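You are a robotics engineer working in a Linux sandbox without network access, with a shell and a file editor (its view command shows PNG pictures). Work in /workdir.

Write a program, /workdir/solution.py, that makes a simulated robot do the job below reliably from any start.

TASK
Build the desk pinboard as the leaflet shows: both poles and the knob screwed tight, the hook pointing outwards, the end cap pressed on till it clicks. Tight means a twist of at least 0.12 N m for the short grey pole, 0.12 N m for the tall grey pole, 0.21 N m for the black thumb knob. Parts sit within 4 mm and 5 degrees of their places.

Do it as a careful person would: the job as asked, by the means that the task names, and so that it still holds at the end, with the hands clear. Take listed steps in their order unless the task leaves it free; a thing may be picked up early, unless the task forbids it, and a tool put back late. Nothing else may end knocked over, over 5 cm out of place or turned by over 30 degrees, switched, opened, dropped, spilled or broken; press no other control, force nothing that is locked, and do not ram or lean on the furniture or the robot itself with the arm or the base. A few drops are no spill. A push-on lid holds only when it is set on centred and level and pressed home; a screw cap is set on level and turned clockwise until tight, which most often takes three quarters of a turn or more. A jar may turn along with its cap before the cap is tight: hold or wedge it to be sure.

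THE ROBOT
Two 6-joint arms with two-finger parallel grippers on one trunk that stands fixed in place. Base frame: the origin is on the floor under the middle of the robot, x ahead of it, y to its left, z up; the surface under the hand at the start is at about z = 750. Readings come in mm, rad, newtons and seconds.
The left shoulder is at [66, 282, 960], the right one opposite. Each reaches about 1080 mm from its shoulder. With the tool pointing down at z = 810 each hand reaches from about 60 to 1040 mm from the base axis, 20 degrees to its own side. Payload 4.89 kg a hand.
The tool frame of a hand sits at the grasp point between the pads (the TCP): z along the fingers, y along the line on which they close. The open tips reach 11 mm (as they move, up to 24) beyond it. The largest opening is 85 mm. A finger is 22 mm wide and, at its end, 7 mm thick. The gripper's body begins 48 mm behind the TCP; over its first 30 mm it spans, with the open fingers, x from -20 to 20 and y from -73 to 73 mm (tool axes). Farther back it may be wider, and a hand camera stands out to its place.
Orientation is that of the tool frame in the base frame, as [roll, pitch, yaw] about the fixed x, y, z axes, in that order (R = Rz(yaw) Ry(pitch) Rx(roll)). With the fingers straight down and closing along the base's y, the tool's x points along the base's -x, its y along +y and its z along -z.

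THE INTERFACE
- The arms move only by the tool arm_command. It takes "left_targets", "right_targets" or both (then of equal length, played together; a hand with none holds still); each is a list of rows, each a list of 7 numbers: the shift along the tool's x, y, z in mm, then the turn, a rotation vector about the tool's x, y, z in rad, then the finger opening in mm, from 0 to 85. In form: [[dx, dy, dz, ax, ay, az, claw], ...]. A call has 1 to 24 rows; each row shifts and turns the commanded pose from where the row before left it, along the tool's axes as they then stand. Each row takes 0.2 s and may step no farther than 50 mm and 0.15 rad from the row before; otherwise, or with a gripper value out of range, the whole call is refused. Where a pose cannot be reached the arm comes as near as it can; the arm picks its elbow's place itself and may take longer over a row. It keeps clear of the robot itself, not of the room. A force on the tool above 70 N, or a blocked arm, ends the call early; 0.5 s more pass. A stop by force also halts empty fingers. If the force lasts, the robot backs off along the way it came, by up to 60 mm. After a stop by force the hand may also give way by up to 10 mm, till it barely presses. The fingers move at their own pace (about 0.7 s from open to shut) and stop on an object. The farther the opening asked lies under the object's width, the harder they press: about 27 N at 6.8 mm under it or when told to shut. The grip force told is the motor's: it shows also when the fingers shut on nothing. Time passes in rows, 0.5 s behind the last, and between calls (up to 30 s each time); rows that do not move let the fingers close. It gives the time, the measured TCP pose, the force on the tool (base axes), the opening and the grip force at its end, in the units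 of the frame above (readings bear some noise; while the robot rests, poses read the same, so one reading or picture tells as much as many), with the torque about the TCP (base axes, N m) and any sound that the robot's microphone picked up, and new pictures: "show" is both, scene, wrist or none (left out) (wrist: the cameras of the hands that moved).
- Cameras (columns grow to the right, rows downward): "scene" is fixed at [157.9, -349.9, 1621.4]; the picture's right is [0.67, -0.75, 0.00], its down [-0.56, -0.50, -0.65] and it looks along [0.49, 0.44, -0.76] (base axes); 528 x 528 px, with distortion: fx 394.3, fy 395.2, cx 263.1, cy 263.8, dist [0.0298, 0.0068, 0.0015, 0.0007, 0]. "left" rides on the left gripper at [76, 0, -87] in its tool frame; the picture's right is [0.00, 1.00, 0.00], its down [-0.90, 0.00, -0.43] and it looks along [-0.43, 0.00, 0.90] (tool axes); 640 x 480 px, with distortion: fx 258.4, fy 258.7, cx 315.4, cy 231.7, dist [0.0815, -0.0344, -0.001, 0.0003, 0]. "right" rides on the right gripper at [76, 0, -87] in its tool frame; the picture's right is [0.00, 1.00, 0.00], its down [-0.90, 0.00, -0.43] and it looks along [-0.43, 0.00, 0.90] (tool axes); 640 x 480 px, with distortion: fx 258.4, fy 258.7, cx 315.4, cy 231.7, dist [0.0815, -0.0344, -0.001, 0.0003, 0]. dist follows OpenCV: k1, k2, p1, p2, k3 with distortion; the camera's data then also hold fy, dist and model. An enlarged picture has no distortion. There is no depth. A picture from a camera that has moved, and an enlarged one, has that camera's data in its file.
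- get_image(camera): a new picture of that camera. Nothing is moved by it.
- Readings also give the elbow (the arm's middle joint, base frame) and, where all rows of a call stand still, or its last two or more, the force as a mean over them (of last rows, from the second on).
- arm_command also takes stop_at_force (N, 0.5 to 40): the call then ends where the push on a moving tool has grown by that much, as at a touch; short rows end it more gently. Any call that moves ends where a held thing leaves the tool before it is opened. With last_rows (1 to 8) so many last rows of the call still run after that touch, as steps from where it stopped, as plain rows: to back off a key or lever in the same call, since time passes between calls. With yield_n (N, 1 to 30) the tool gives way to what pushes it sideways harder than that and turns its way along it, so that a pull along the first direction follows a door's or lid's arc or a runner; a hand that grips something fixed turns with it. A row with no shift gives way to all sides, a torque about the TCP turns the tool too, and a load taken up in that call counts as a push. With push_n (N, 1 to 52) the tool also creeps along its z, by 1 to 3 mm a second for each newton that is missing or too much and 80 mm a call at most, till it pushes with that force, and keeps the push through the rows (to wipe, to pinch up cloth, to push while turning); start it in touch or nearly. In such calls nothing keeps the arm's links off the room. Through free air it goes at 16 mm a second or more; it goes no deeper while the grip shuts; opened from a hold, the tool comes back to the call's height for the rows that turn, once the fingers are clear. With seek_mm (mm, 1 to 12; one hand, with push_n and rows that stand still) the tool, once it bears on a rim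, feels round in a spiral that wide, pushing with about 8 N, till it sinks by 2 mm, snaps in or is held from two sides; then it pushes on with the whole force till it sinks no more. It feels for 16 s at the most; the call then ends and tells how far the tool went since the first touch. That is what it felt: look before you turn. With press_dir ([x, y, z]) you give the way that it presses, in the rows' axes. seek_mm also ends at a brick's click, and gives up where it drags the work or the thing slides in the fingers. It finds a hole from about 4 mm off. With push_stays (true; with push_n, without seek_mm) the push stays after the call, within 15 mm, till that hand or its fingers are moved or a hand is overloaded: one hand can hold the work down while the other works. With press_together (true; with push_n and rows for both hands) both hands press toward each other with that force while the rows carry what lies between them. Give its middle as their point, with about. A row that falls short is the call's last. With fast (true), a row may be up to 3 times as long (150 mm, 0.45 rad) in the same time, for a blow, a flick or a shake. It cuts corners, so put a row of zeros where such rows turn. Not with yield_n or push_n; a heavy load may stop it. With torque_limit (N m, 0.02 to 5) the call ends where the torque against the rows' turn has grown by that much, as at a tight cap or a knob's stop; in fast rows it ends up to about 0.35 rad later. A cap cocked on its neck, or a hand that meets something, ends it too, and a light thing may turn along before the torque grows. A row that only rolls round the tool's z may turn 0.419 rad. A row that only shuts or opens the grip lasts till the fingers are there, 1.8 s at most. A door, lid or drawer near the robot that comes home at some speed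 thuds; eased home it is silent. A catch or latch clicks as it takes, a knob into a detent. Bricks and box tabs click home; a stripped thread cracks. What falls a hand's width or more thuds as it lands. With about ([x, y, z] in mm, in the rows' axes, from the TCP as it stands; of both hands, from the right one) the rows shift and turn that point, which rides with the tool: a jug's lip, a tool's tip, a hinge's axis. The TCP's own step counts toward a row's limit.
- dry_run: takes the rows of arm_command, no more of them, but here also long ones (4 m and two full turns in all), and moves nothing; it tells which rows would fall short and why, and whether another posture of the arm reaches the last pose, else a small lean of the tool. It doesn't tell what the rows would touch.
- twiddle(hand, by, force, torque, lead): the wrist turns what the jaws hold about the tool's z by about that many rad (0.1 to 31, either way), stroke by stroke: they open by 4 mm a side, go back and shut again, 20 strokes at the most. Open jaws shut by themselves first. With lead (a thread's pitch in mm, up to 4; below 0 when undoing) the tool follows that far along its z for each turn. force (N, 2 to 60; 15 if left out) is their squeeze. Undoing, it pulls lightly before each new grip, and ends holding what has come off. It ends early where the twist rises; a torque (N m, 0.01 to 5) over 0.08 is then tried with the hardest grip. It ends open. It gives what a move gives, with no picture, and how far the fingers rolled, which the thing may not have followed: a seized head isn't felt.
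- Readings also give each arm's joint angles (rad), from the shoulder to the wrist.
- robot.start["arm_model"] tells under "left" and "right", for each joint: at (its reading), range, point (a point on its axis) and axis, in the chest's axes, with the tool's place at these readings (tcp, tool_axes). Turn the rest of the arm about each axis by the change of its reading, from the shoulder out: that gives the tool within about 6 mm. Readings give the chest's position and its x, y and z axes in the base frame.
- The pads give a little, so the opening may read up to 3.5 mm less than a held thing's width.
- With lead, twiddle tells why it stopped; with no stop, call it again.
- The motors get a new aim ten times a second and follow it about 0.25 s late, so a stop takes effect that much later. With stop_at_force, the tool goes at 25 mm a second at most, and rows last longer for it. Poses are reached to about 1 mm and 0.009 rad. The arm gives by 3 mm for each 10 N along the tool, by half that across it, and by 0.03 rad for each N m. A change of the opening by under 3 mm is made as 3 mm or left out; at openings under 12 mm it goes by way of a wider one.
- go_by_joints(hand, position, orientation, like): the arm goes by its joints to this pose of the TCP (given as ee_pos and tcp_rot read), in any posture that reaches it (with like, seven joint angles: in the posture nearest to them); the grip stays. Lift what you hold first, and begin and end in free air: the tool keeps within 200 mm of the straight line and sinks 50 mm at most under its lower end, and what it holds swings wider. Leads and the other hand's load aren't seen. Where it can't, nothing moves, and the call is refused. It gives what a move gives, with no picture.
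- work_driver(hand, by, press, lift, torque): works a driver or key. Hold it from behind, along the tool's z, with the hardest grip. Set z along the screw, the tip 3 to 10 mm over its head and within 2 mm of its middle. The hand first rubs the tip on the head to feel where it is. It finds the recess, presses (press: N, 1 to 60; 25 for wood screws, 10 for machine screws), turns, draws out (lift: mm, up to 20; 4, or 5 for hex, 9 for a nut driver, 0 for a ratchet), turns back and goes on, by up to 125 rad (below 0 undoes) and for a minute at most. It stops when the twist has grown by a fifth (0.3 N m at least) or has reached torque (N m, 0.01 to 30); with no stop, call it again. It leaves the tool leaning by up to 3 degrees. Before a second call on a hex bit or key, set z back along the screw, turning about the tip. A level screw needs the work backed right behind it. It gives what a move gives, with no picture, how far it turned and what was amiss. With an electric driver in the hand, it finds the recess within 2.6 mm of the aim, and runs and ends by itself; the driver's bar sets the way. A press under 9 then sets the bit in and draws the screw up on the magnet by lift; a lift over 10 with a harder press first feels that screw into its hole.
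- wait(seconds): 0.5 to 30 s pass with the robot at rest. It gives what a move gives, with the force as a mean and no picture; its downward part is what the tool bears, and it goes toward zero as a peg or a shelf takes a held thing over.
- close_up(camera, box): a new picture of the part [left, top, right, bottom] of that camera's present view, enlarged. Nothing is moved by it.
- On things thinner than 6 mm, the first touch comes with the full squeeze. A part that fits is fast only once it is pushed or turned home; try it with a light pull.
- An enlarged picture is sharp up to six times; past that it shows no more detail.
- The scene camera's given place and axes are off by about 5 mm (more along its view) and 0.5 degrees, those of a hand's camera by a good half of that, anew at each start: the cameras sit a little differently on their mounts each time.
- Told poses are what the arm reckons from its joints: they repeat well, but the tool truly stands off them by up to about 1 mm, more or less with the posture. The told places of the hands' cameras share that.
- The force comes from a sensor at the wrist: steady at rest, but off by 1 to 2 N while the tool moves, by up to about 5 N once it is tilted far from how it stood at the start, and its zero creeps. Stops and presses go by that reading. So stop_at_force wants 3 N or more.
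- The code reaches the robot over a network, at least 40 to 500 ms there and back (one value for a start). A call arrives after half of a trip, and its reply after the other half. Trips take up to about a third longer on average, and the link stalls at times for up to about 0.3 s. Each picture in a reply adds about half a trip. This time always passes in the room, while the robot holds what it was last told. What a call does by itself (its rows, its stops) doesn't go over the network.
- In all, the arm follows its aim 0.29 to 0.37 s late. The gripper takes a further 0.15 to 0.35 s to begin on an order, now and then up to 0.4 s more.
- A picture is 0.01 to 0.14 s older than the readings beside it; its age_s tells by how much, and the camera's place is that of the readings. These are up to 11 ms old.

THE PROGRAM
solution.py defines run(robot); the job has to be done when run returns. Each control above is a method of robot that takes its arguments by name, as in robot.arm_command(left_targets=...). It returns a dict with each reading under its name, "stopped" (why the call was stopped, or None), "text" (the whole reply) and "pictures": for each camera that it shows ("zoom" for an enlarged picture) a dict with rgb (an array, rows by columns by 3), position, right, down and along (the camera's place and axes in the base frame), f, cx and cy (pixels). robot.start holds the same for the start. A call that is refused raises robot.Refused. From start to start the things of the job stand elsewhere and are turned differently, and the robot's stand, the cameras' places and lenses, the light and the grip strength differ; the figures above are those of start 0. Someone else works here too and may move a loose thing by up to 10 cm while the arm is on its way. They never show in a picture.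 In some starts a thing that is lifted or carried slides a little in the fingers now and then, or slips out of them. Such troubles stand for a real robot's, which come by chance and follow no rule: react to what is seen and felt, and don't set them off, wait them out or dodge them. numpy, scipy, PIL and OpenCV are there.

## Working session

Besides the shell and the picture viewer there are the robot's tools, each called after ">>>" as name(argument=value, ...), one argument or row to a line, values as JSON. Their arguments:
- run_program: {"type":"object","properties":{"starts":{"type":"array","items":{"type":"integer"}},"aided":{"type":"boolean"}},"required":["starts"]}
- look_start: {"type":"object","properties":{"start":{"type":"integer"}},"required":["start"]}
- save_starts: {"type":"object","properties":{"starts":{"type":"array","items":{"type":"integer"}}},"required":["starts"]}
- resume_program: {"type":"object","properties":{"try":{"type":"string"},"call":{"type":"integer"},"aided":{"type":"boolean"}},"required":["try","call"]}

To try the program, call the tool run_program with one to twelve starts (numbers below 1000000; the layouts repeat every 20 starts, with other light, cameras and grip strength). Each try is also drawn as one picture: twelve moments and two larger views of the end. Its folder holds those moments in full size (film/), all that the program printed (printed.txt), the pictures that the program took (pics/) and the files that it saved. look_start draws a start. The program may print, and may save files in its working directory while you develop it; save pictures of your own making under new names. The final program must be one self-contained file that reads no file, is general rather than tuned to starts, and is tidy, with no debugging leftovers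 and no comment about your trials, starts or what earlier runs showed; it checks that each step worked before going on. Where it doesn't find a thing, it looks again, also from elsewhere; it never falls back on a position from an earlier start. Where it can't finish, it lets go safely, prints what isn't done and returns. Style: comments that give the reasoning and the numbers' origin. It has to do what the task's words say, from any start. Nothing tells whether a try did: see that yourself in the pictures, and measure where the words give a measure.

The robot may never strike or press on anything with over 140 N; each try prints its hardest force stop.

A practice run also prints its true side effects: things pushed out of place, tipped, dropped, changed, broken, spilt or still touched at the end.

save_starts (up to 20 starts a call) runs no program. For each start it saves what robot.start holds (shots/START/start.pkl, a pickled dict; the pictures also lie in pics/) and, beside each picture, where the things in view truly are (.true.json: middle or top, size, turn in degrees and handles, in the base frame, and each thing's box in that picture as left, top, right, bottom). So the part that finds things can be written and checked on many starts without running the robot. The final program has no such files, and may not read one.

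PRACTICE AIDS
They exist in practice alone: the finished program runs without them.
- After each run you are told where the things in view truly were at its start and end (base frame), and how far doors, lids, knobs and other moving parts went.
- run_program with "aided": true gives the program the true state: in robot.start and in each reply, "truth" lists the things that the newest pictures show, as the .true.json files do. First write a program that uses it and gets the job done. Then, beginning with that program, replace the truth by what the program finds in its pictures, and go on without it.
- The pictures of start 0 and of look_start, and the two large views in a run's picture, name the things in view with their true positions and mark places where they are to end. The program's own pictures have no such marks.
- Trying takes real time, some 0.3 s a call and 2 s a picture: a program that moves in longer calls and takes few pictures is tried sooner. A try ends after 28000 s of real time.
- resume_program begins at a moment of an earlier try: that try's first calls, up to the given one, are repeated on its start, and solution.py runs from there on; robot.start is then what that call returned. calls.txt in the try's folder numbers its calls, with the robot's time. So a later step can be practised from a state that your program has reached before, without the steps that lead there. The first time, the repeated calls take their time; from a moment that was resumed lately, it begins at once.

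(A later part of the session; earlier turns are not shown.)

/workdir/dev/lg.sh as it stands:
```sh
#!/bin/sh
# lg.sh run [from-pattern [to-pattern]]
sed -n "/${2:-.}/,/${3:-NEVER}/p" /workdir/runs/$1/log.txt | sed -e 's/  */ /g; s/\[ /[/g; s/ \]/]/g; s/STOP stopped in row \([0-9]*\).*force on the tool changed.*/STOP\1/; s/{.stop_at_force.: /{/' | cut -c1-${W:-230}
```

>>> run_program(
  starts=[0,1,11,13],
)

```text
start 0: the program crashed; ended at 40 s after 28 calls; force stops 0; side effects: none; picture: runs/028_start0/film.png
truly, at the start (base frame, mm): pinboard base middle [666.0, -25.0, 765.0], turned -89.0 degrees; pen ledge middle [519.0, 93.0, 760.0], turned -87.0 degrees; pink felt panel middle [776.0, 353.0, 816.0], turned -89.0 degrees; headset hook middle [889.0, 271.0, 761.0], turned 86.0 degrees; purple spacer middle [492.0, -196.0, 772.0], turned 110.0 degrees; small maple shelf middle [565.0, 354.0, 761.0], turned -70.0 degrees; teal pen cup middle [641.0, 504.0, 781.0], turned -143.0 degrees; short grey pole middle [654.0, -265.0, 828.0], turned -85.0 degrees; tall grey pole middle [660.0, -328.0, 857.0], turned -85.0 degrees; cream end cap middle [561.0, -156.0, 760.0], turned -77.0 degrees; black thumb knob middle [505.0, -131.0, 760.0], turned 168.0 degrees; pinboard leaflet middle [817.0, -101.0, 895.0], turned -92.0 degrees; pole block middle [657.0, -297.0, 768.0], turned -85.0 degrees; yellow card pack middle [700.0, -485.0, 760.0], turned -6.0 degrees; panel rest middle [776.0, 353.0, 764.0], turned -89.0 degrees; board wiper middle [560.0, -485.0, 760.0], turned 4.0 degrees
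truly, at the end (base frame, mm): pinboard base middle [666.0, -25.0, 765.0], turned -89.0 degrees; pen ledge middle [519.0, 93.0, 760.0], turned -87.0 degrees; pink felt panel middle [776.0, 353.0, 816.0], turned -89.0 degrees; headset hook middle [889.0, 271.0, 761.0], turned 86.0 degrees; purple spacer middle [492.0, -196.0, 772.0], turned 110.0 degrees; small maple shelf middle [565.0, 354.0, 761.0], turned -70.0 degrees; teal pen cup middle [641.0, 504.0, 781.0], turned -143.0 degrees; short grey pole middle [654.0, -265.0, 828.0], turned -85.0 degrees; tall grey pole middle [660.0, -328.0, 857.0], turned -85.0 degrees; cream end cap middle [561.0, -156.0, 760.0], turned -77.0 degrees; black thumb knob middle [505.0, -131.0, 760.0], turned 168.0 degrees
Traceback (most recent call last):
  File "solution.py", line 2049, in run
    job.build()
    ~~~~~~~~~^^
  File "solution.py", line 2025, in build
    self.persist(self.prepare)
    ~~~~~~~~~~~~^^^^^^^^^^^^^^
  File "solution.py", line 2013, in persist
    return step(*arguments)
  File "solution.py", line 2021, in prepare
    self.surveyor.calibrate()
    ~~~~~~~~~~~~~~~~~~~~~~~^^
  File "solution.py", line 2083, in g
    t=time.process_time(); r=f(self,*a,**k)
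                             ~^^^^^^^^^^^^^
  File "solution.py", line 1428, in calibrate
    self.survey([ledge])
    ~~~~~~~~~~~^^^^^^^^^
  File "solution.py", line 1416, in survey
    survey = Survey(self.desk, views)
  File "solution.py", line 2083, in g
    t=time.process_time(); r=f(self,*a,**k)
                             ~^^^^^^^^^^^^^
  File "solution.py", line 1310, in __init__
    elif self.find(thing, [thing]) and thing.solids is PANEL and not desk.on_board(thing):
                                                                     ~~~~~~~~~~~~~^^^^^^^
  File "solution.py", line 1209, in on_board
    off = inverse(self.goal(part)) @ part.pose
                  ~~~~~~~~~^^^^^^
  File "solution.py", line 1205, in goal
    return self.base.pose @ part.place
           ~~~~~~~~~~~~~~~^~~~~~~~~~~~
ValueError: matmul: Input operand 0 does not have enough dimensions (has 0, gufunc core with signature (n?,k),(k,m?)->(n?,m?) requires 1)

start 1: the program ran to its end; ended at 2609 s after 974 calls; force stops 0; side effects: none; picture: runs/028_start1/film.png
truly, at the start (base frame, mm): pinboard base middle [550.0, 164.0, 765.0], turned -92.0 degrees; pen ledge middle [433.0, 171.0, 760.0], turned -89.0 degrees; pink felt panel middle [557.0, 499.0, 816.0], turned -95.0 degrees; headset hook middle [453.0, 614.0, 761.0], turned 72.0 degrees; purple spacer middle [644.0, 120.0, 772.0], turned 165.0 degrees; small maple shelf middle [406.0, 452.0, 761.0], turned -50.0 degrees; teal pen cup middle [722.0, 462.0, 781.0], turned -172.0 degrees; short grey pole middle [517.0, -201.0, 828.0], turned -70.0 degrees; tall grey pole middle [539.0, -261.0, 857.0], turned -70.0 degrees; cream end cap middle [562.0, -44.0, 760.0], turned 51.0 degrees; black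 thumb knob middle [547.0, -110.0, 760.0], turned 5.0 degrees; pole block middle [528.0, -231.0, 768.0], turned -70.0 degrees; pinboard leaflet middle [759.0, 40.0, 895.0], turned -90.0 degrees; panel rest middle [557.0, 499.0, 764.0], turned -95.0 degrees; yellow card pack middle [600.0, -385.0, 760.0], turned -6.0 degrees; board wiper middle [460.0, -385.0, 760.0], turned 4.0 degrees
truly, at the end (base frame, mm): pinboard base middle [550.0, 164.0, 765.0], turned -92.0 degrees; pen ledge middle [547.0, 164.0, 774.0], turned -92.0 degrees; pink felt panel middle [573.0, 164.0, 828.0], turned 88.0 degrees; headset hook middle [577.0, 321.0, 899.0], turned -91.0 degrees; purple spacer middle [570.0, 29.0, 910.0], turned 108.0 degrees; small maple shelf middle [569.0, 28.0, 944.0], turned -94.0 degrees; teal pen cup middle [534.0, 253.0, 799.0], turned 168.0 degrees; short grey pole middle [577.0, 298.0, 840.0], turned -35.0 degrees; tall grey pole middle [569.0, 28.0, 869.0], turned -52.0 degrees; cream end cap middle [577.0, 298.0, 914.0], turned 107.0 degrees; black thumb knob middle [569.0, 28.0, 966.0], turned -7.0 degrees; board wiper middle [460.0, -385.0, 760.0], turned 4.0 degrees
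truly, parts that move: brown kit box lid flap turns from 90 (shut) to 0 (open) degrees: 0 at the start, 0 to 0 on the way, 0 at the end
Setback: the ledge does not find its way over the rim
Setback: the ledge does not find its way over the rim
Setback: the hook does not sit at its place
The pinboard is built.

start 11: the program ran to its end; ended at 1507 s after 617 calls; force stops 0; side effects: none; picture: runs/028_start11/film.png
truly, at the start (base frame, mm): pinboard base middle [682.0, -31.0, 765.0], turned 85.0 degrees; pen ledge middle [539.0, 31.0, 760.0], turned -91.0 degrees; pink felt panel middle [663.0, 297.0, 816.0], turned -76.0 degrees; headset hook middle [868.0, 200.0, 761.0], turned 93.0 degrees; purple spacer middle [488.0, -275.0, 772.0], turned -99.0 degrees; small maple shelf middle [522.0, 415.0, 761.0], turned -24.0 degrees; teal pen cup middle [774.0, 501.0, 781.0], turned 26.0 degrees; short grey pole middle [688.0, -263.0, 828.0], turned -80.0 degrees; tall grey pole middle [699.0, -326.0, 857.0], turned -80.0 degrees; cream end cap middle [575.0, -327.0, 760.0], turned -76.0 degrees; black thumb knob middle [557.0, -175.0, 760.0], turned -45.0 degrees; pole block middle [694.0, -294.0, 768.0], turned -80.0 degrees; panel rest middle [663.0, 297.0, 764.0], turned -76.0 degrees; pinboard leaflet middle [835.0, -135.0, 895.0], turned -88.0 degrees; board wiper middle [560.0, -485.0, 760.0], turned 4.0 degrees; yellow card pack middle [700.0, -485.0, 760.0], turned -6.0 degrees
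truly, at the end (base frame, mm): pinboard base middle [682.0, -31.0, 765.0], turned 85.0 degrees; pen ledge middle [685.0, -32.0, 774.0], turned 85.0 degrees; pink felt panel middle [659.0, -28.0, 828.0], turned -95.0 degrees; headset hook middle [644.0, -187.0, 898.0], turned 84.0 degrees; purple spacer middle [671.0, 105.0, 910.0], turned -123.0 degrees; small maple shelf middle [522.0, 415.0, 761.0], turned -24.0 degrees; teal pen cup middle [796.0, 405.0, 781.0], turned 26.0 degrees; short grey pole middle [646.0, -163.0, 840.0], turned -37.0 degrees; tall grey pole middle [671.0, 105.0, 869.0], turned -60.0 degrees; cream end cap middle [575.0, -327.0, 760.0], turned -76.0 degrees; black thumb knob middle [557.0, -175.0, 760.0], turned -45.0 degrees
truly, parts that move: brown kit box lid flap turns from 90 (shut) to 0 (open) degrees: 0 at the start, 0 to 0 on the way, 0 at the end
Setback: the hook does not sit at its place
Setback: the hook does not sit at its place
Setback: the hook does not sit at its place
Setback: the hook does not sit at its place
Setback: the hook does not sit at its place
Setback: the hook does not sit at its place
Giving up, as it failed six times. Not done: hook, end cap, shelf, knob, cup

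start 13: the program ran to its end; ended at 1456 s after 585 calls; force stops 0; side effects: none; picture: runs/028_start13/film.png
truly, at the start (base frame, mm): pinboard base middle [699.0, 68.0, 765.0], turned -89.0 degrees; pen ledge middle [576.0, 46.0, 760.0], turned -89.0 degrees; pink felt panel middle [860.0, 411.0, 816.0], turned -94.0 degrees; headset hook middle [723.0, 588.0, 761.0], turned -176.0 degrees; purple spacer middle [666.0, -357.0, 772.0], turned -180.0 degrees; small maple shelf middle [698.0, 368.0, 761.0], turned 77.0 degrees; teal pen cup middle [783.0, 503.0, 781.0], turned -134.0 degrees; short grey pole middle [618.0, -188.0, 828.0], turned -61.0 degrees; tall grey pole middle [649.0, -244.0, 857.0], turned -61.0 degrees; cream end cap middle [591.0, -333.0, 760.0], turned 90.0 degrees; black thumb knob middle [764.0, -156.0, 760.0], turned 0.0 degrees; pole block middle [633.0, -216.0, 768.0], turned -61.0 degrees; board wiper middle [610.0, -435.0, 760.0], turned 4.0 degrees; yellow card pack middle [750.0, -435.0, 760.0], turned -6.0 degrees; pinboard leaflet middle [887.0, 34.0, 895.0], turned -88.0 degrees
truly, at the end (base frame, mm): pinboard base middle [699.0, 68.0, 765.0], turned -89.0 degrees; pen ledge middle [697.0, 67.0, 774.0], turned -89.0 degrees; pink felt panel middle [722.0, 68.0, 828.0], turned 91.0 degrees; headset hook middle [720.0, 227.0, 898.0], turned -90.0 degrees; purple spacer middle [725.0, -67.0, 910.0], turned -152.0 degrees; small maple shelf middle [698.0, 368.0, 761.0], turned 77.0 degrees; teal pen cup middle [783.0, 503.0, 781.0], turned -134.0 degrees; short grey pole middle [720.0, 203.0, 840.0], turned -44.0 degrees; tall grey pole middle [725.0, -66.0, 869.0], turned -55.0 degrees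; cream end cap middle [591.0, -333.0, 760.0], turned 90.0 degrees; black thumb knob middle [764.0, -156.0, 760.0], turned 0.0 degrees
truly, parts that move: brown kit box lid flap turns from 90 (shut) to 0 (open) degrees: 0 at the start, 0 to 0 on the way, 0 at the end; brown kit box lid turns from 90 (shut) to 0 (open) degrees: 0 at the start, 0 to 0 on the way, 0 at the end
Setback: the hook does not sit at its place
Setback: the hook does not sit at its place
Setback: the hook does not sit at its place
Setback: the hook does not sit at its place
Setback: the hook does not sit at its place
Setback: the hook does not sit at its place
Giving up, as it failed six times. Not done: hook, end cap, shelf, knob, cup
```

```bash
cd /workdir; head -12 runs/028_start0/log.txt | cut -c1-300; echo; W=200 dev/lg.sh 028_start1 . "===== short" | grep -v "_sight_board" | head -70
```

```text
desk [ 448. -862.  750.] [924. 582. 750.]
FINISH t25 cpu23

desk [348. -806. 750.] [820. 678. 750.]
SURVEY v1 31s missing: ['leaflet'] 
cal [0.6 2.1 4.2] r[-0. 0. 0.2] [2.8 0.7 -1.5] r[-0.2 0.1 0.1]
SURVEY v10 38s missing: ['leaflet'] 
hemmed [] 16s
===== ledge t205
 choose ledge: left w48 grip [0. -39. 27.] lean 0 roll 1.27 at [458. 173. 750.] (0.7s)
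 fit v19 ledge_loose_part sup 0.89 n510 shift [1.3 0. 0.2] r[0. 0. -0.1]
 [shut] t219 p[420.4 172. 776.9] F[-0.6 0.4 -0.5] T[-0.03 -0.11 -0.01] w48.0 
 lookouts right [-258. -149. 170.] [59. -220. 132.] (0.7s)
 fit v26 ledge_sight_part sup 0.67 n3347 shift [0.1 -1.3 -0.4] r[0.4 -0. -0.2]
 SIGHT ledge [-0.6 -1.1 72.4] r[-0.2 -0.2 0.6]
 fit v38 ledge_sight_part sup 0.64 n3388 shift [-0.2 0.3 -0.2] r[0.5 -0.1 -0.1]
 SIGHT ledge [0.2 -0.3 71.9] r[-0.8 -0.3 0.1]
 fit v50 ledge_sight_part sup 0.67 n3377 shift [-0.5 0. 0.] r[0.2 0.1 0.]
 SIGHT ledge [0.5 -0. 71.8] r[-0.3 0.1 0.1]
 w [-0.24 0.44 71.88] F[-0.4 -0.7 -1.] T[0.1 -0.05 0.]
 w [-0.08 1.09 16.86] F[-1.3 0.6 2.4] T[-0.09 -0.1 -0.05]
 fit v62 ledge_sight_part sup 0.62 n3313 shift [0.7 -0. -0.7] r[0.3 -0.3 -0.]
 SIGHT ledge [-0.7 1.3 71.7] r[-0.6 -0.2 0.1]
 fit v74 ledge_sight_part sup 0.66 n3346 shift [-1.1 -0.4 0.1] r[-0.4 0.2 0.1]
 SIGHT ledge [0.4 1.1 71.4] r[0.4 0.4 0.1]
 fit v86 ledge_sight_part sup 0.63 n3353 shift [0.6 0.6 0.1] r[0.2 -0. -0.]
 SIGHT ledge [-0.4 1.7 71.5] r[0. -0.2 0.1]
 w [-0.53 2.04 72.01] F[-0.7 0. -1.1] T[0.03 -0.08 -0.01]
 w [-0.38 3.18 17.6] F[-1.6 0.4 6.1] T[-0.01 -0.18 0.03]
 fit v98 ledge_sight_part sup 0.64 n3424 shift [0.5 0.1 0.6] r[-0.1 -0. 0.]
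 SIGHT ledge [-0.7 2.5 70.6] r[0.1 -0.2 0.]
 w [-0.07 3.32 69.46] F[0.4 0.3 -1.2] T[-0.04 0.08 0.01]
 [left n23 {6} miss3.7] t363 p[537.8 163.8 807.2] F[-0.6 0.1 1.3] T[-0.04 -0.08 0.02] w48.0 rel [0.2 4.4 17.2] r[0.2 -0.2 0.2] 
 [left n1 {} miss3.9] t364 p[537.7 163.8 807.1] F[-1.5 0.6 3.2] T[-0.12 -0.2 0.02] w48.0 rel [0.2 4.3 17.2] r[0.3 -0.2 0.1] 
 w [0.23 4.34 17.21] F[-1.1 0.5 3.4] T[-0.08 -0.15 0.04]
 [left n13 {} miss4.0] t370 p[538.1 163.8 861.9] F[0. 0.5 -1.5] T[-0.06 0.01 0.03] w48.0 rel [0.3 4.6 71.9] r[0.1 -0.2 0.1] 
 fit v110 ledge_sight_part sup 0.65 n3403 shift [0.4 -0.2 0.2] r[-0.1 0. 0.1]
 SIGHT ledge [-0.1 4.5 71.7] r[0.2 -0.2 0.]
 [left n2 {} miss3.5] t384 p[536.5 164.6 861.3] F[0.4 -0.1 -1.6] T[0.03 0.07 0.02] w48.0 rel [-0.8 2.8 71.1] r[0.2 -0.2 0.] 
 w [-0.82 2.83 71.13] F[0.3 0. -1.6] T[0.01 0.08 0.02]
 [left n23 {6} miss4.9] t391 p[537.9 164.1 807.1] F[-0.1 -0.1 0.7] T[0. -0.02 0.02] w48.0 rel [-0.4 4.2 16.9] r[0.2 -0.2 0.] 
 [left n1 {} miss5.0] t393 p[537.9 164. 807.1] F[-1.7 1.2 5.7] T[-0.17 -0.14 -0.01] w48.0 rel [-0.3 4.2 16.9] r[0.2 -0.2 0.] 
 w [-0.27 4.25 16.93] F[-1.8 0.8 5.7] T[-0.09 -0.19 0.01]
 [left n13 {} miss4.7] t398 p[537.7 164.4 861.5] F[-0.4 0.7 -1.1] T[-0.1 -0.02 0.01] w48.0 rel [-0.7 3.9 71.1] r[-0.1 -0.1 -0.1] 
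 fit v122 ledge_sight_part sup 0.64 n3389 shift [-0.5 0.1 -0.5] r[0. -0. -0.1]
 SIGHT ledge [-0.2 4. 71.6] r[-0.2 -0.1 0.]
 [left n2 {} miss5.3] t412 p[539.1 162.7 861.] F[-0.2 0.7 -1.1] T[-0.1 0.02 0.] w48.0 rel [1.4 5.4 71.1] r[-0.2 -0.1 0.] 
 w [1.32 5.4 71.06] F[-0.3 0.6 -1.4] T[-0.07 0.01 0.]
 [left n23 {6} miss6.4] t419 p[540.2 162.4 807.3] F[-0.8 0.5 3.] T[-0.17 -0.11 0.01] w48.0 rel [1.7 6.6 17.4] r[-0.1 -0.2 0.1] 
 [left n1 {} miss6.6] t421 p[540.1 162.4 807.2] F[-2.4 0.9 8.6] T[-0.1 -0.23 0.03] w48.0 rel [1.7 6.6 17.5] r[0.2 -0.2 0.] 
 w [1.74 6.69 17.53] F[-2.1 0.7 8.5] T[-0.11 -0.2 -0.01]
 [left n13 {} miss6.1] t426 p[539.7 162.6 860.5] F[0. 0.5 -1.4] T[-0.05 0.05 0.] w48.0 rel [1.5 6. 70.6] r[-0.2 -0.1 0.1] 
 fit v134 ledge_sight_part sup 0.65 n3410 shift [0.1 -0. -0.] r[-0.1 0. 0.1]
 SIGHT ledge [1.4 6. 70.6] r[-0.1 -0.1 -0.]
 [left n2 {} miss6.1] t440 p[540.4 164.8 859.3] F[0.3 -0.4 -0.9] T[0.03 0.05 0.] w48.0 rel [-0.8 6.6 69.4] r[-0.1 -0.1 -0.] 
 w [-0.73 6.64 69.52] F[0.2 -0.4 -0.9] T[0.05 0.07 -0.01]
 [left n23 {6} miss7.5] t448 p[541.9 164.9 807.2] F[0.2 -1.1 2.] T[-0.03 0.02 -0.01] w48.0 rel [-0.9 8.2 17.4] r[0. -0.2 -0.1] 
 [left n1 {} miss7.7] t449 p[541.9 164.9 807.2] F[-0.9 0.2 5.3] T[-0.06 -0.06 -0.02] w48.0 rel [-0.9 8.3 17.5] r[0.2 -0.2 -0.] 
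 w [-0.93 8.26 17.51] F[-0.7 0.1 5.4] T[-0.07 -0.05 -0.02]
 [left n13 {} miss7.7] t454 p[542.1 165. 861.] F[-0.7 0.5 -2.1] T[-0.08 -0.07 -0.02] w48.0 rel [-1. 8.3 71.1] r[-0.1 -0.1 -0.1] 
 fit v146 ledge_sight_part sup 0.67 n3395 shift [-0.3 -0.2 -0.1] r[-0. 0. -0.1]
 SIGHT ledge [-0.8 8.1 71.3] r[-0.1 -0.1 -0.]
 [left n2 {} miss7.2] t469 p[539.8 163.8 860.7] F[-0.3 0.1 -1.6] T[-0.01 0. -0.02] w48.0 rel [0.5 5.8 71.] r[-0.1 -0.1 -0.] 
 w [0.5 5.94 70.97] F[-0.1 0.1 -1.6] T[-0.01 0.03 -0.02]
 [left n23 {6} miss8.6] t476 p[541.1 163.7 807.4] F[-1.1 -0.1 3.1] T[-0.03 -0.11 0.] w48.0 rel [0.6 7.2 17.8] r[0.1 -0.2 -0.] 
 fit v158 ledge_sight_part sup 0.64 n3461 shift [0.3 0.4 0.3] r[-0.1 -0.1 0.1]
 SIGHT ledge [0.2 7.1 69.6] r[0. -0.2 -0.]
 w [0.44 1.83 67.16] F[0.2 -0.1 -0.8] T[0.03 0.05 0.01]
 [left n23 {6} miss0.9] t502 p[535.7 163.8 807.] F[-0.9 0. 0.5] T[0. -0.1 0.05] w48.0 rel [0.5 2.3 17.3] r[0.4 -0.2 -0.1] STOP23
PRINT Setback: the ledge does not find its way over the rim
 w [0.37 2.06 71.95] F[0.4 0.3 -1.7] T[-0.02 0.08 -0.02]
SURVEY v164 19s missing: ['ledge', 'panel', 'hook', 'shelf', 'cup'] 
===== ledge t561
```

```bash
cd /workdir && for s in 1 11 13; do grep -E "INSPECT|twiddle|RINGS|hemmed|put down|REGRIP|push_n|FINISH|^cal|^desk|SURVEY" runs/028_start$s/log.txt | sed -e 's/  */ /g; s/\[ /[/g; s/ \]/]/g; s/p\[.*\] w/w/' | cut -c1-190 | head -50; echo; done
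```

```text
desk [348. -806. 750.] [820. 678. 750.]
SURVEY v1 31s missing: ['leaflet'] 
cal [0.6 2.1 4.2] r[-0. 0. 0.2] [2.8 0.7 -1.5] r[-0.2 0.1 0.1]
SURVEY v10 38s missing: ['leaflet'] 
hemmed [] 16s
SURVEY v164 19s missing: ['ledge', 'panel', 'hook', 'shelf', 'cup'] 
SURVEY v276 20s missing: ['ledge', 'panel', 'hook', 'shelf', 'cup'] 
 INSPECT ledge [-0.8 0.1 0.2] r[0.3 -0. -0.1]
 REGRIP
 [twiddle] t1123 w24.8 ['fingers rolled: 18.326', 'strokes: 7']
 [twiddle] t1169 w24.8 STOP the twist at the wrist rose to the torque asked for ['fingers rolled: 6.737', 'strokes: 5']
 [twiddle] t1182 w24.8 STOP the twist at the wrist rose to the torque asked for ['fingers rolled: 0.0', 'strokes: 2']
 INSPECT short pole [-0.5 0. -0.3] r[-0.1 0. 0.]
 REGRIP
 [twiddle] t1362 w24.8 ['fingers rolled: 18.326', 'strokes: 7']
 [twiddle] t1410 w24.8 STOP the twist at the wrist rose to the torque asked for ['fingers rolled: 7.295', 'strokes: 5']
 [twiddle] t1423 w25.2 STOP the twist at the wrist rose to the torque asked for ['fingers rolled: 0.0', 'strokes: 2']
 INSPECT tall pole [-0.1 -1.2 -2.] r[0.3 0. 0.]
hemmed [] 15s
 RINGS h178 shift[0. 0.] [-0.69 0.34 6.42] [-0.57 -0.69 -1.79] 0.85 w12.4
 RINGS h178 shift[0. 0.] [-0.01 -0.24 -1.02] [-0. -1.38 1.1] 0.84 w12.4
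 RINGS h149 shift[0. 0.] [0.02 0.06 -0.7] [0.03 -1.56 0.5] 0.86 w12.4
 RINGS h149 shift[0. 0.86] [-0.02 0.15 -0.65] [-0.02 0.08 0.77] 0.86 w12.4
 RINGS h135 shift[0. 0.86] [0.35 -0.36 -0.43] [0.35 0.22 1.19] 0.87 w12.4
 RINGS h76 shift[0. 0.86] [0.09 -0. -0.75] [0.09 0.87 -1.15] 0.86 w12.4
 RINGS h38 shift[0. 0.86] [0.01 0.19 0.76] [0.01 1.11 1.87] 0.75 w12.4
 INSPECT panel [-0.6 0.6 -0.] r[0.7 0. -0.1]
 INSPECT spacer [-0.6 -0.5 0.1] r[0.1 0.1 -0.]
 INSPECT hook [0.4 -0.1 1.4] r[-1. -5.4 -0.9]
 INSPECT hook [0.4 -0.2 1.5] r[-1.7 -5.2 -0.1]
SURVEY v427 39s missing: [] 
 INSPECT hook [-0.2 -0.1 1.5] r[-0.8 -3.8 -0.9]
 [left n10 {'push_n': 20, 'press_dir': [-0.0, -0.0, 1.0]} miss1.4] t2082 w0.0 ['heard: snap']
 INSPECT end cap [-0.1 0.3 0.4] r[0.8 0.1 0.]
 INSPECT shelf [-0.1 -0.7 0.5] r[-0.3 0.3 -0.]
 [twiddle] t2352 w47.2 ['fingers rolled: 18.326', 'strokes: 7']
 [twiddle] t2420 w47.2 ['fingers rolled: 15.708', 'strokes: 6']
 [twiddle] t2458 w47.2 STOP the twist at the wrist rose to the torque asked for ['fingers rolled: 3.944', 'strokes: 4']
 [twiddle] t2471 w47.2 STOP the twist at the wrist rose to the torque asked for ['fingers rolled: 0.0', 'strokes: 2']
 INSPECT knob [0.2 0.2 0.6] r[0.1 0.1 -0.]
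 INSPECT cup [-0.2 -0.5 0.2] r[0.1 0. 0.]
FINISH t2609 cpu348

desk [452. -862. 750.] [932. 582. 750.]
SURVEY v1 36s missing: ['leaflet'] 
cal [-0.6 -0.3 2.7] r[0. -0.2 0.] [4.5 -3.2 3.2] r[0.2 0.1 0.3]
SURVEY v10 40s missing: ['leaflet'] cards [699.8 -484.9 750.] r[0. 0. 174.]
hemmed ['cup'] 68s
hemmed [] 18s
put down [796. 406. 750.] r[0. 0. -1.7]
 INSPECT ledge [-0.8 -0.7 -0.] r[-0.4 0. -0.2]
 REGRIP
 [twiddle] t417 w24.8 ['fingers rolled: 18.326', 'strokes: 7']
 [twiddle] t471 w24.8 STOP the twist at the wrist rose to the torque asked for ['fingers rolled: 7.103', 'strokes: 6']
 [twiddle] t485 w24.8 STOP the twist at the wrist rose to the torque asked for ['fingers rolled: 0.244', 'strokes: 2']
 INSPECT short pole [-0.4 -0.6 0.3] r[0. 0. 0.]
 [twiddle] t623 w24.8 ['fingers rolled: 18.151', 'strokes: 7']
 [twiddle] t671 w25.2 STOP the twist at the wrist rose to the torque asked for ['fingers rolled: 7.418', 'strokes: 5']
 [twiddle] t685 w24.8 STOP the twist at the wrist rose to the torque asked for ['fingers rolled: 0.279', 'strokes: 2']
 INSPECT tall pole [0.5 0.8 0.3] r[-0.2 0. -0.]
hemmed [] 16s
 RINGS h178 shift[0. 0.] [-0.16 0.09 -0.3] [-0.15 1. -1.11] 0.93 w12.4
 RINGS h149 shift[0. 0.] [-0.36 -0.33 0.62] [-0.36 0.26 0.02] 0.89 w12.4
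 RINGS h135 shift[0. 0.] [-0.05 0.19 0.69] [-0.04 0.79 -0.85] 0.90 w12.4
 RINGS h76 shift[0. 0.] [-0.15 -0.25 1.04] [-0.14 -0.59 0.73] 0.84 w12.4
 RINGS h38 shift[0. 0.] [-0.25 -0.01 0.47] [-0.25 0.61 -1.1] 0.84 w12.4
 INSPECT panel [0.6 0.3 0.6] r[-0. 0.1 -0.]
 INSPECT spacer [-0.1 -0.4 -0.] r[-0.1 -0.9 0.]
 INSPECT hook [0.8 0.1 1.6] r[-0.4 -5.9 -1.2]
 INSPECT hook [0.8 0. 1.6] r[-0.3 -5.8 -1.2]
SURVEY v178 29s missing: ['shelf'] 
 INSPECT hook [0.8 0.1 1.5] r[-0.4 -6. -1.1]
 INSPECT hook [0.8 -0. 1.6] r[-0.4 -5.9 -1.2]
SURVEY v201 36s missing: [] 
 INSPECT hook [0.8 0.1 1.5] r[-0.3 -5.8 -1.2]
 INSPECT hook [0.7 -0. 1.5] r[-0.5 -5.9 -1.2]
SURVEY v226 36s missing: [] 
 INSPECT hook [0.8 0.1 1.6] r[-0.5 -6. -1.2]
 INSPECT hook [0.7 0.1 1.7] r[-0.4 -5.9 -1.1]
SURVEY v251 36s missing: ['shelf'] 
 INSPECT hook [0.8 0.1 1.7] r[-0.5 -6. -1.1]
 INSPECT hook [0.8 -0. 1.7] r[-0.4 -5.8 -1.2]
SURVEY v274 39s missing: [] 
 INSPECT hook [0.8 0. 1.6] r[-0.4 -5.9 -1.2]
 INSPECT hook [0.9 -0. 1.7] r[-0.3 -5.8 -1.2]
FINISH t1502 cpu447

desk [500. -890. 750.] [976. 626. 750.]
SURVEY v1 35s missing: ['end cap', 'leaflet'] 
cal [0.1 0.5 -3.4] r[0.2 -0.2 -0.2] [-1.2 -1.3 1.7] r[0. -0.4 0.2]
SURVEY v10 41s missing: ['leaflet'] 
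hemmed [] 15s
 INSPECT ledge [0.3 0.8 -0.] r[0.2 0.2 0.1]
 [twiddle] t363 w24.9 ['fingers rolled: 18.151', 'strokes: 7']
 [twiddle] t409 w24.9 STOP the twist at the wrist rose to the torque asked for ['fingers rolled: 7.208', 'strokes: 5']
 [twiddle] t421 w24.9 STOP the twist at the wrist rose to the torque asked for ['fingers rolled: 0.105', 'strokes: 2']
 INSPECT short pole [-0. -0.1 0.6] r[0. 0.1 -0.]
 REGRIP
 [twiddle] t579 w24.9 ['fingers rolled: 18.326', 'strokes: 7']
 [twiddle] t633 w24.9 STOP the twist at the wrist rose to the torque asked for ['fingers rolled: 6.667', 'strokes: 6']
 [twiddle] t645 w24.9 STOP the twist at the wrist rose to the torque asked for ['fingers rolled: 0.0', 'strokes: 2']
 INSPECT tall pole [0.3 -0.2 0.6] r[0.1 -0.2 0.]
hemmed [] 12s
 RINGS h178 shift[0. 0.] [0.12 -0.04 -1.52] [0.13 -0.43 0.19] 0.93 w12.5
 RINGS h149 shift[0. 0.] [-0.03 0.09 0.45] [-0.03 -0.14 1.53] 0.88 w12.5
 RINGS h135 shift[0. 0.] [-0.07 0.13 1.5] [-0.07 0.26 1.61] 0.89 w12.5
 RINGS h76 shift[0. 0.] [0.06 -0.03 -0.45] [0.06 0.24 -1.04] 0.84 w12.5
 RINGS h38 shift[0. 0.] [0.07 -0.11 -0.82] [0.07 -0.19 -0.52] 0.83 w12.5
 INSPECT panel [0.1 -1.4 0.1] r[-0.3 -0. 0.3]
 INSPECT spacer [0.5 0.6 -0.1] r[0.6 -0.3 0.]
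 INSPECT hook [0.8 -0. 1.6] r[0.1 -6.6 -1.2]
 INSPECT hook [0.8 -0.1 1.7] r[0. -6.7 -1.6]
SURVEY v161 30s missing: [] 
 INSPECT hook [0.8 0. 1.6] r[0. -6.6 -1.5]
 INSPECT hook [0.8 -0.1 1.6] r[-0.1 -6.6 -1.5]
SURVEY v184 32s missing: [] 
 INSPECT hook [0.8 -0.1 1.7] r[0.1 -6.5 -1.]
 INSPECT hook [0.8 -0. 1.7] r[-0.1 -6.7 -1.9]
SURVEY v209 35s missing: [] 
 INSPECT hook [0.7 0.1 1.5] r[-0. -6.5 -1.4]
 INSPECT hook [0.8 0. 1.7] r[0. -6.7 -1.7]
SURVEY v234 34s missing: [] 
 INSPECT hook [0.8 -0.1 1.7] r[0.1 -6.7 -1.5]
 INSPECT hook [0.9 -0. 1.7] r[0. -6.6 -1.5]
SURVEY v257 33s missing: [] 
 INSPECT hook [0.8 -0. 1.6] r[-0. -6.5 -1.3]
 INSPECT hook [0.7 0.1 1.7] r[0.2 -6.6 -1.2]
FINISH t1440 cpu345
```

```bash
cd /workdir && ls && wc -l src/*.py dev/*.py
```

```text
build.sh
dev
pics
runs
shots
solution.py
src
start0
tab.py
   224 src/10_geometry.py
    78 src/20_parts.py
   147 src/25_kit.py
   221 src/30_fit.py
   188 src/40_arm.py
   182 src/45_scan.py
   127 src/50_plan.py
   121 src/55_desk.py
   161 src/58_survey.py
    75 src/62_witness.py
   121 src/65_fork.py
   409 src/70_build.py
     2 dev/_state.py
    45 dev/aid.py
    24 dev/aidlib.py
    61 dev/base.py
    38 dev/col.py
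    26 dev/col2.py
    19 dev/d1.py
    28 dev/d2.py
    50 dev/dims.py
    59 dev/e1.py
    13 dev/e2.py
    13 dev/e3.py
    28 dev/e4.py
    32 dev/e5.py
    26 dev/e6.py
    30 dev/e7.py
    41 dev/e8.py
    36 dev/e9.py
    35 dev/exp.py
    14 dev/ld.py
    11 dev/lib.py
     9 dev/m.py
     5 dev/mkres.py
    14 dev/mont.py
    13 dev/rect.py
    28 dev/res.py
    23 dev/s1.py
    18 dev/sd.py
     8 dev/show.py
    10 dev/t1.py
    29 dev/t10.py
    23 dev/t11.py
    13 dev/t12.py
    10 dev/t13.py
    52 dev/t14.py
    31 dev/t15.py
    12 dev/t2.py
    12 dev/t3.py
    37 dev/t4.py
    13 dev/t5.py
    18 dev/t6.py
    21 dev/t7.py
    14 dev/t8.py
    16 dev/t9.py
    81 dev/trace.py
  3195 total
```

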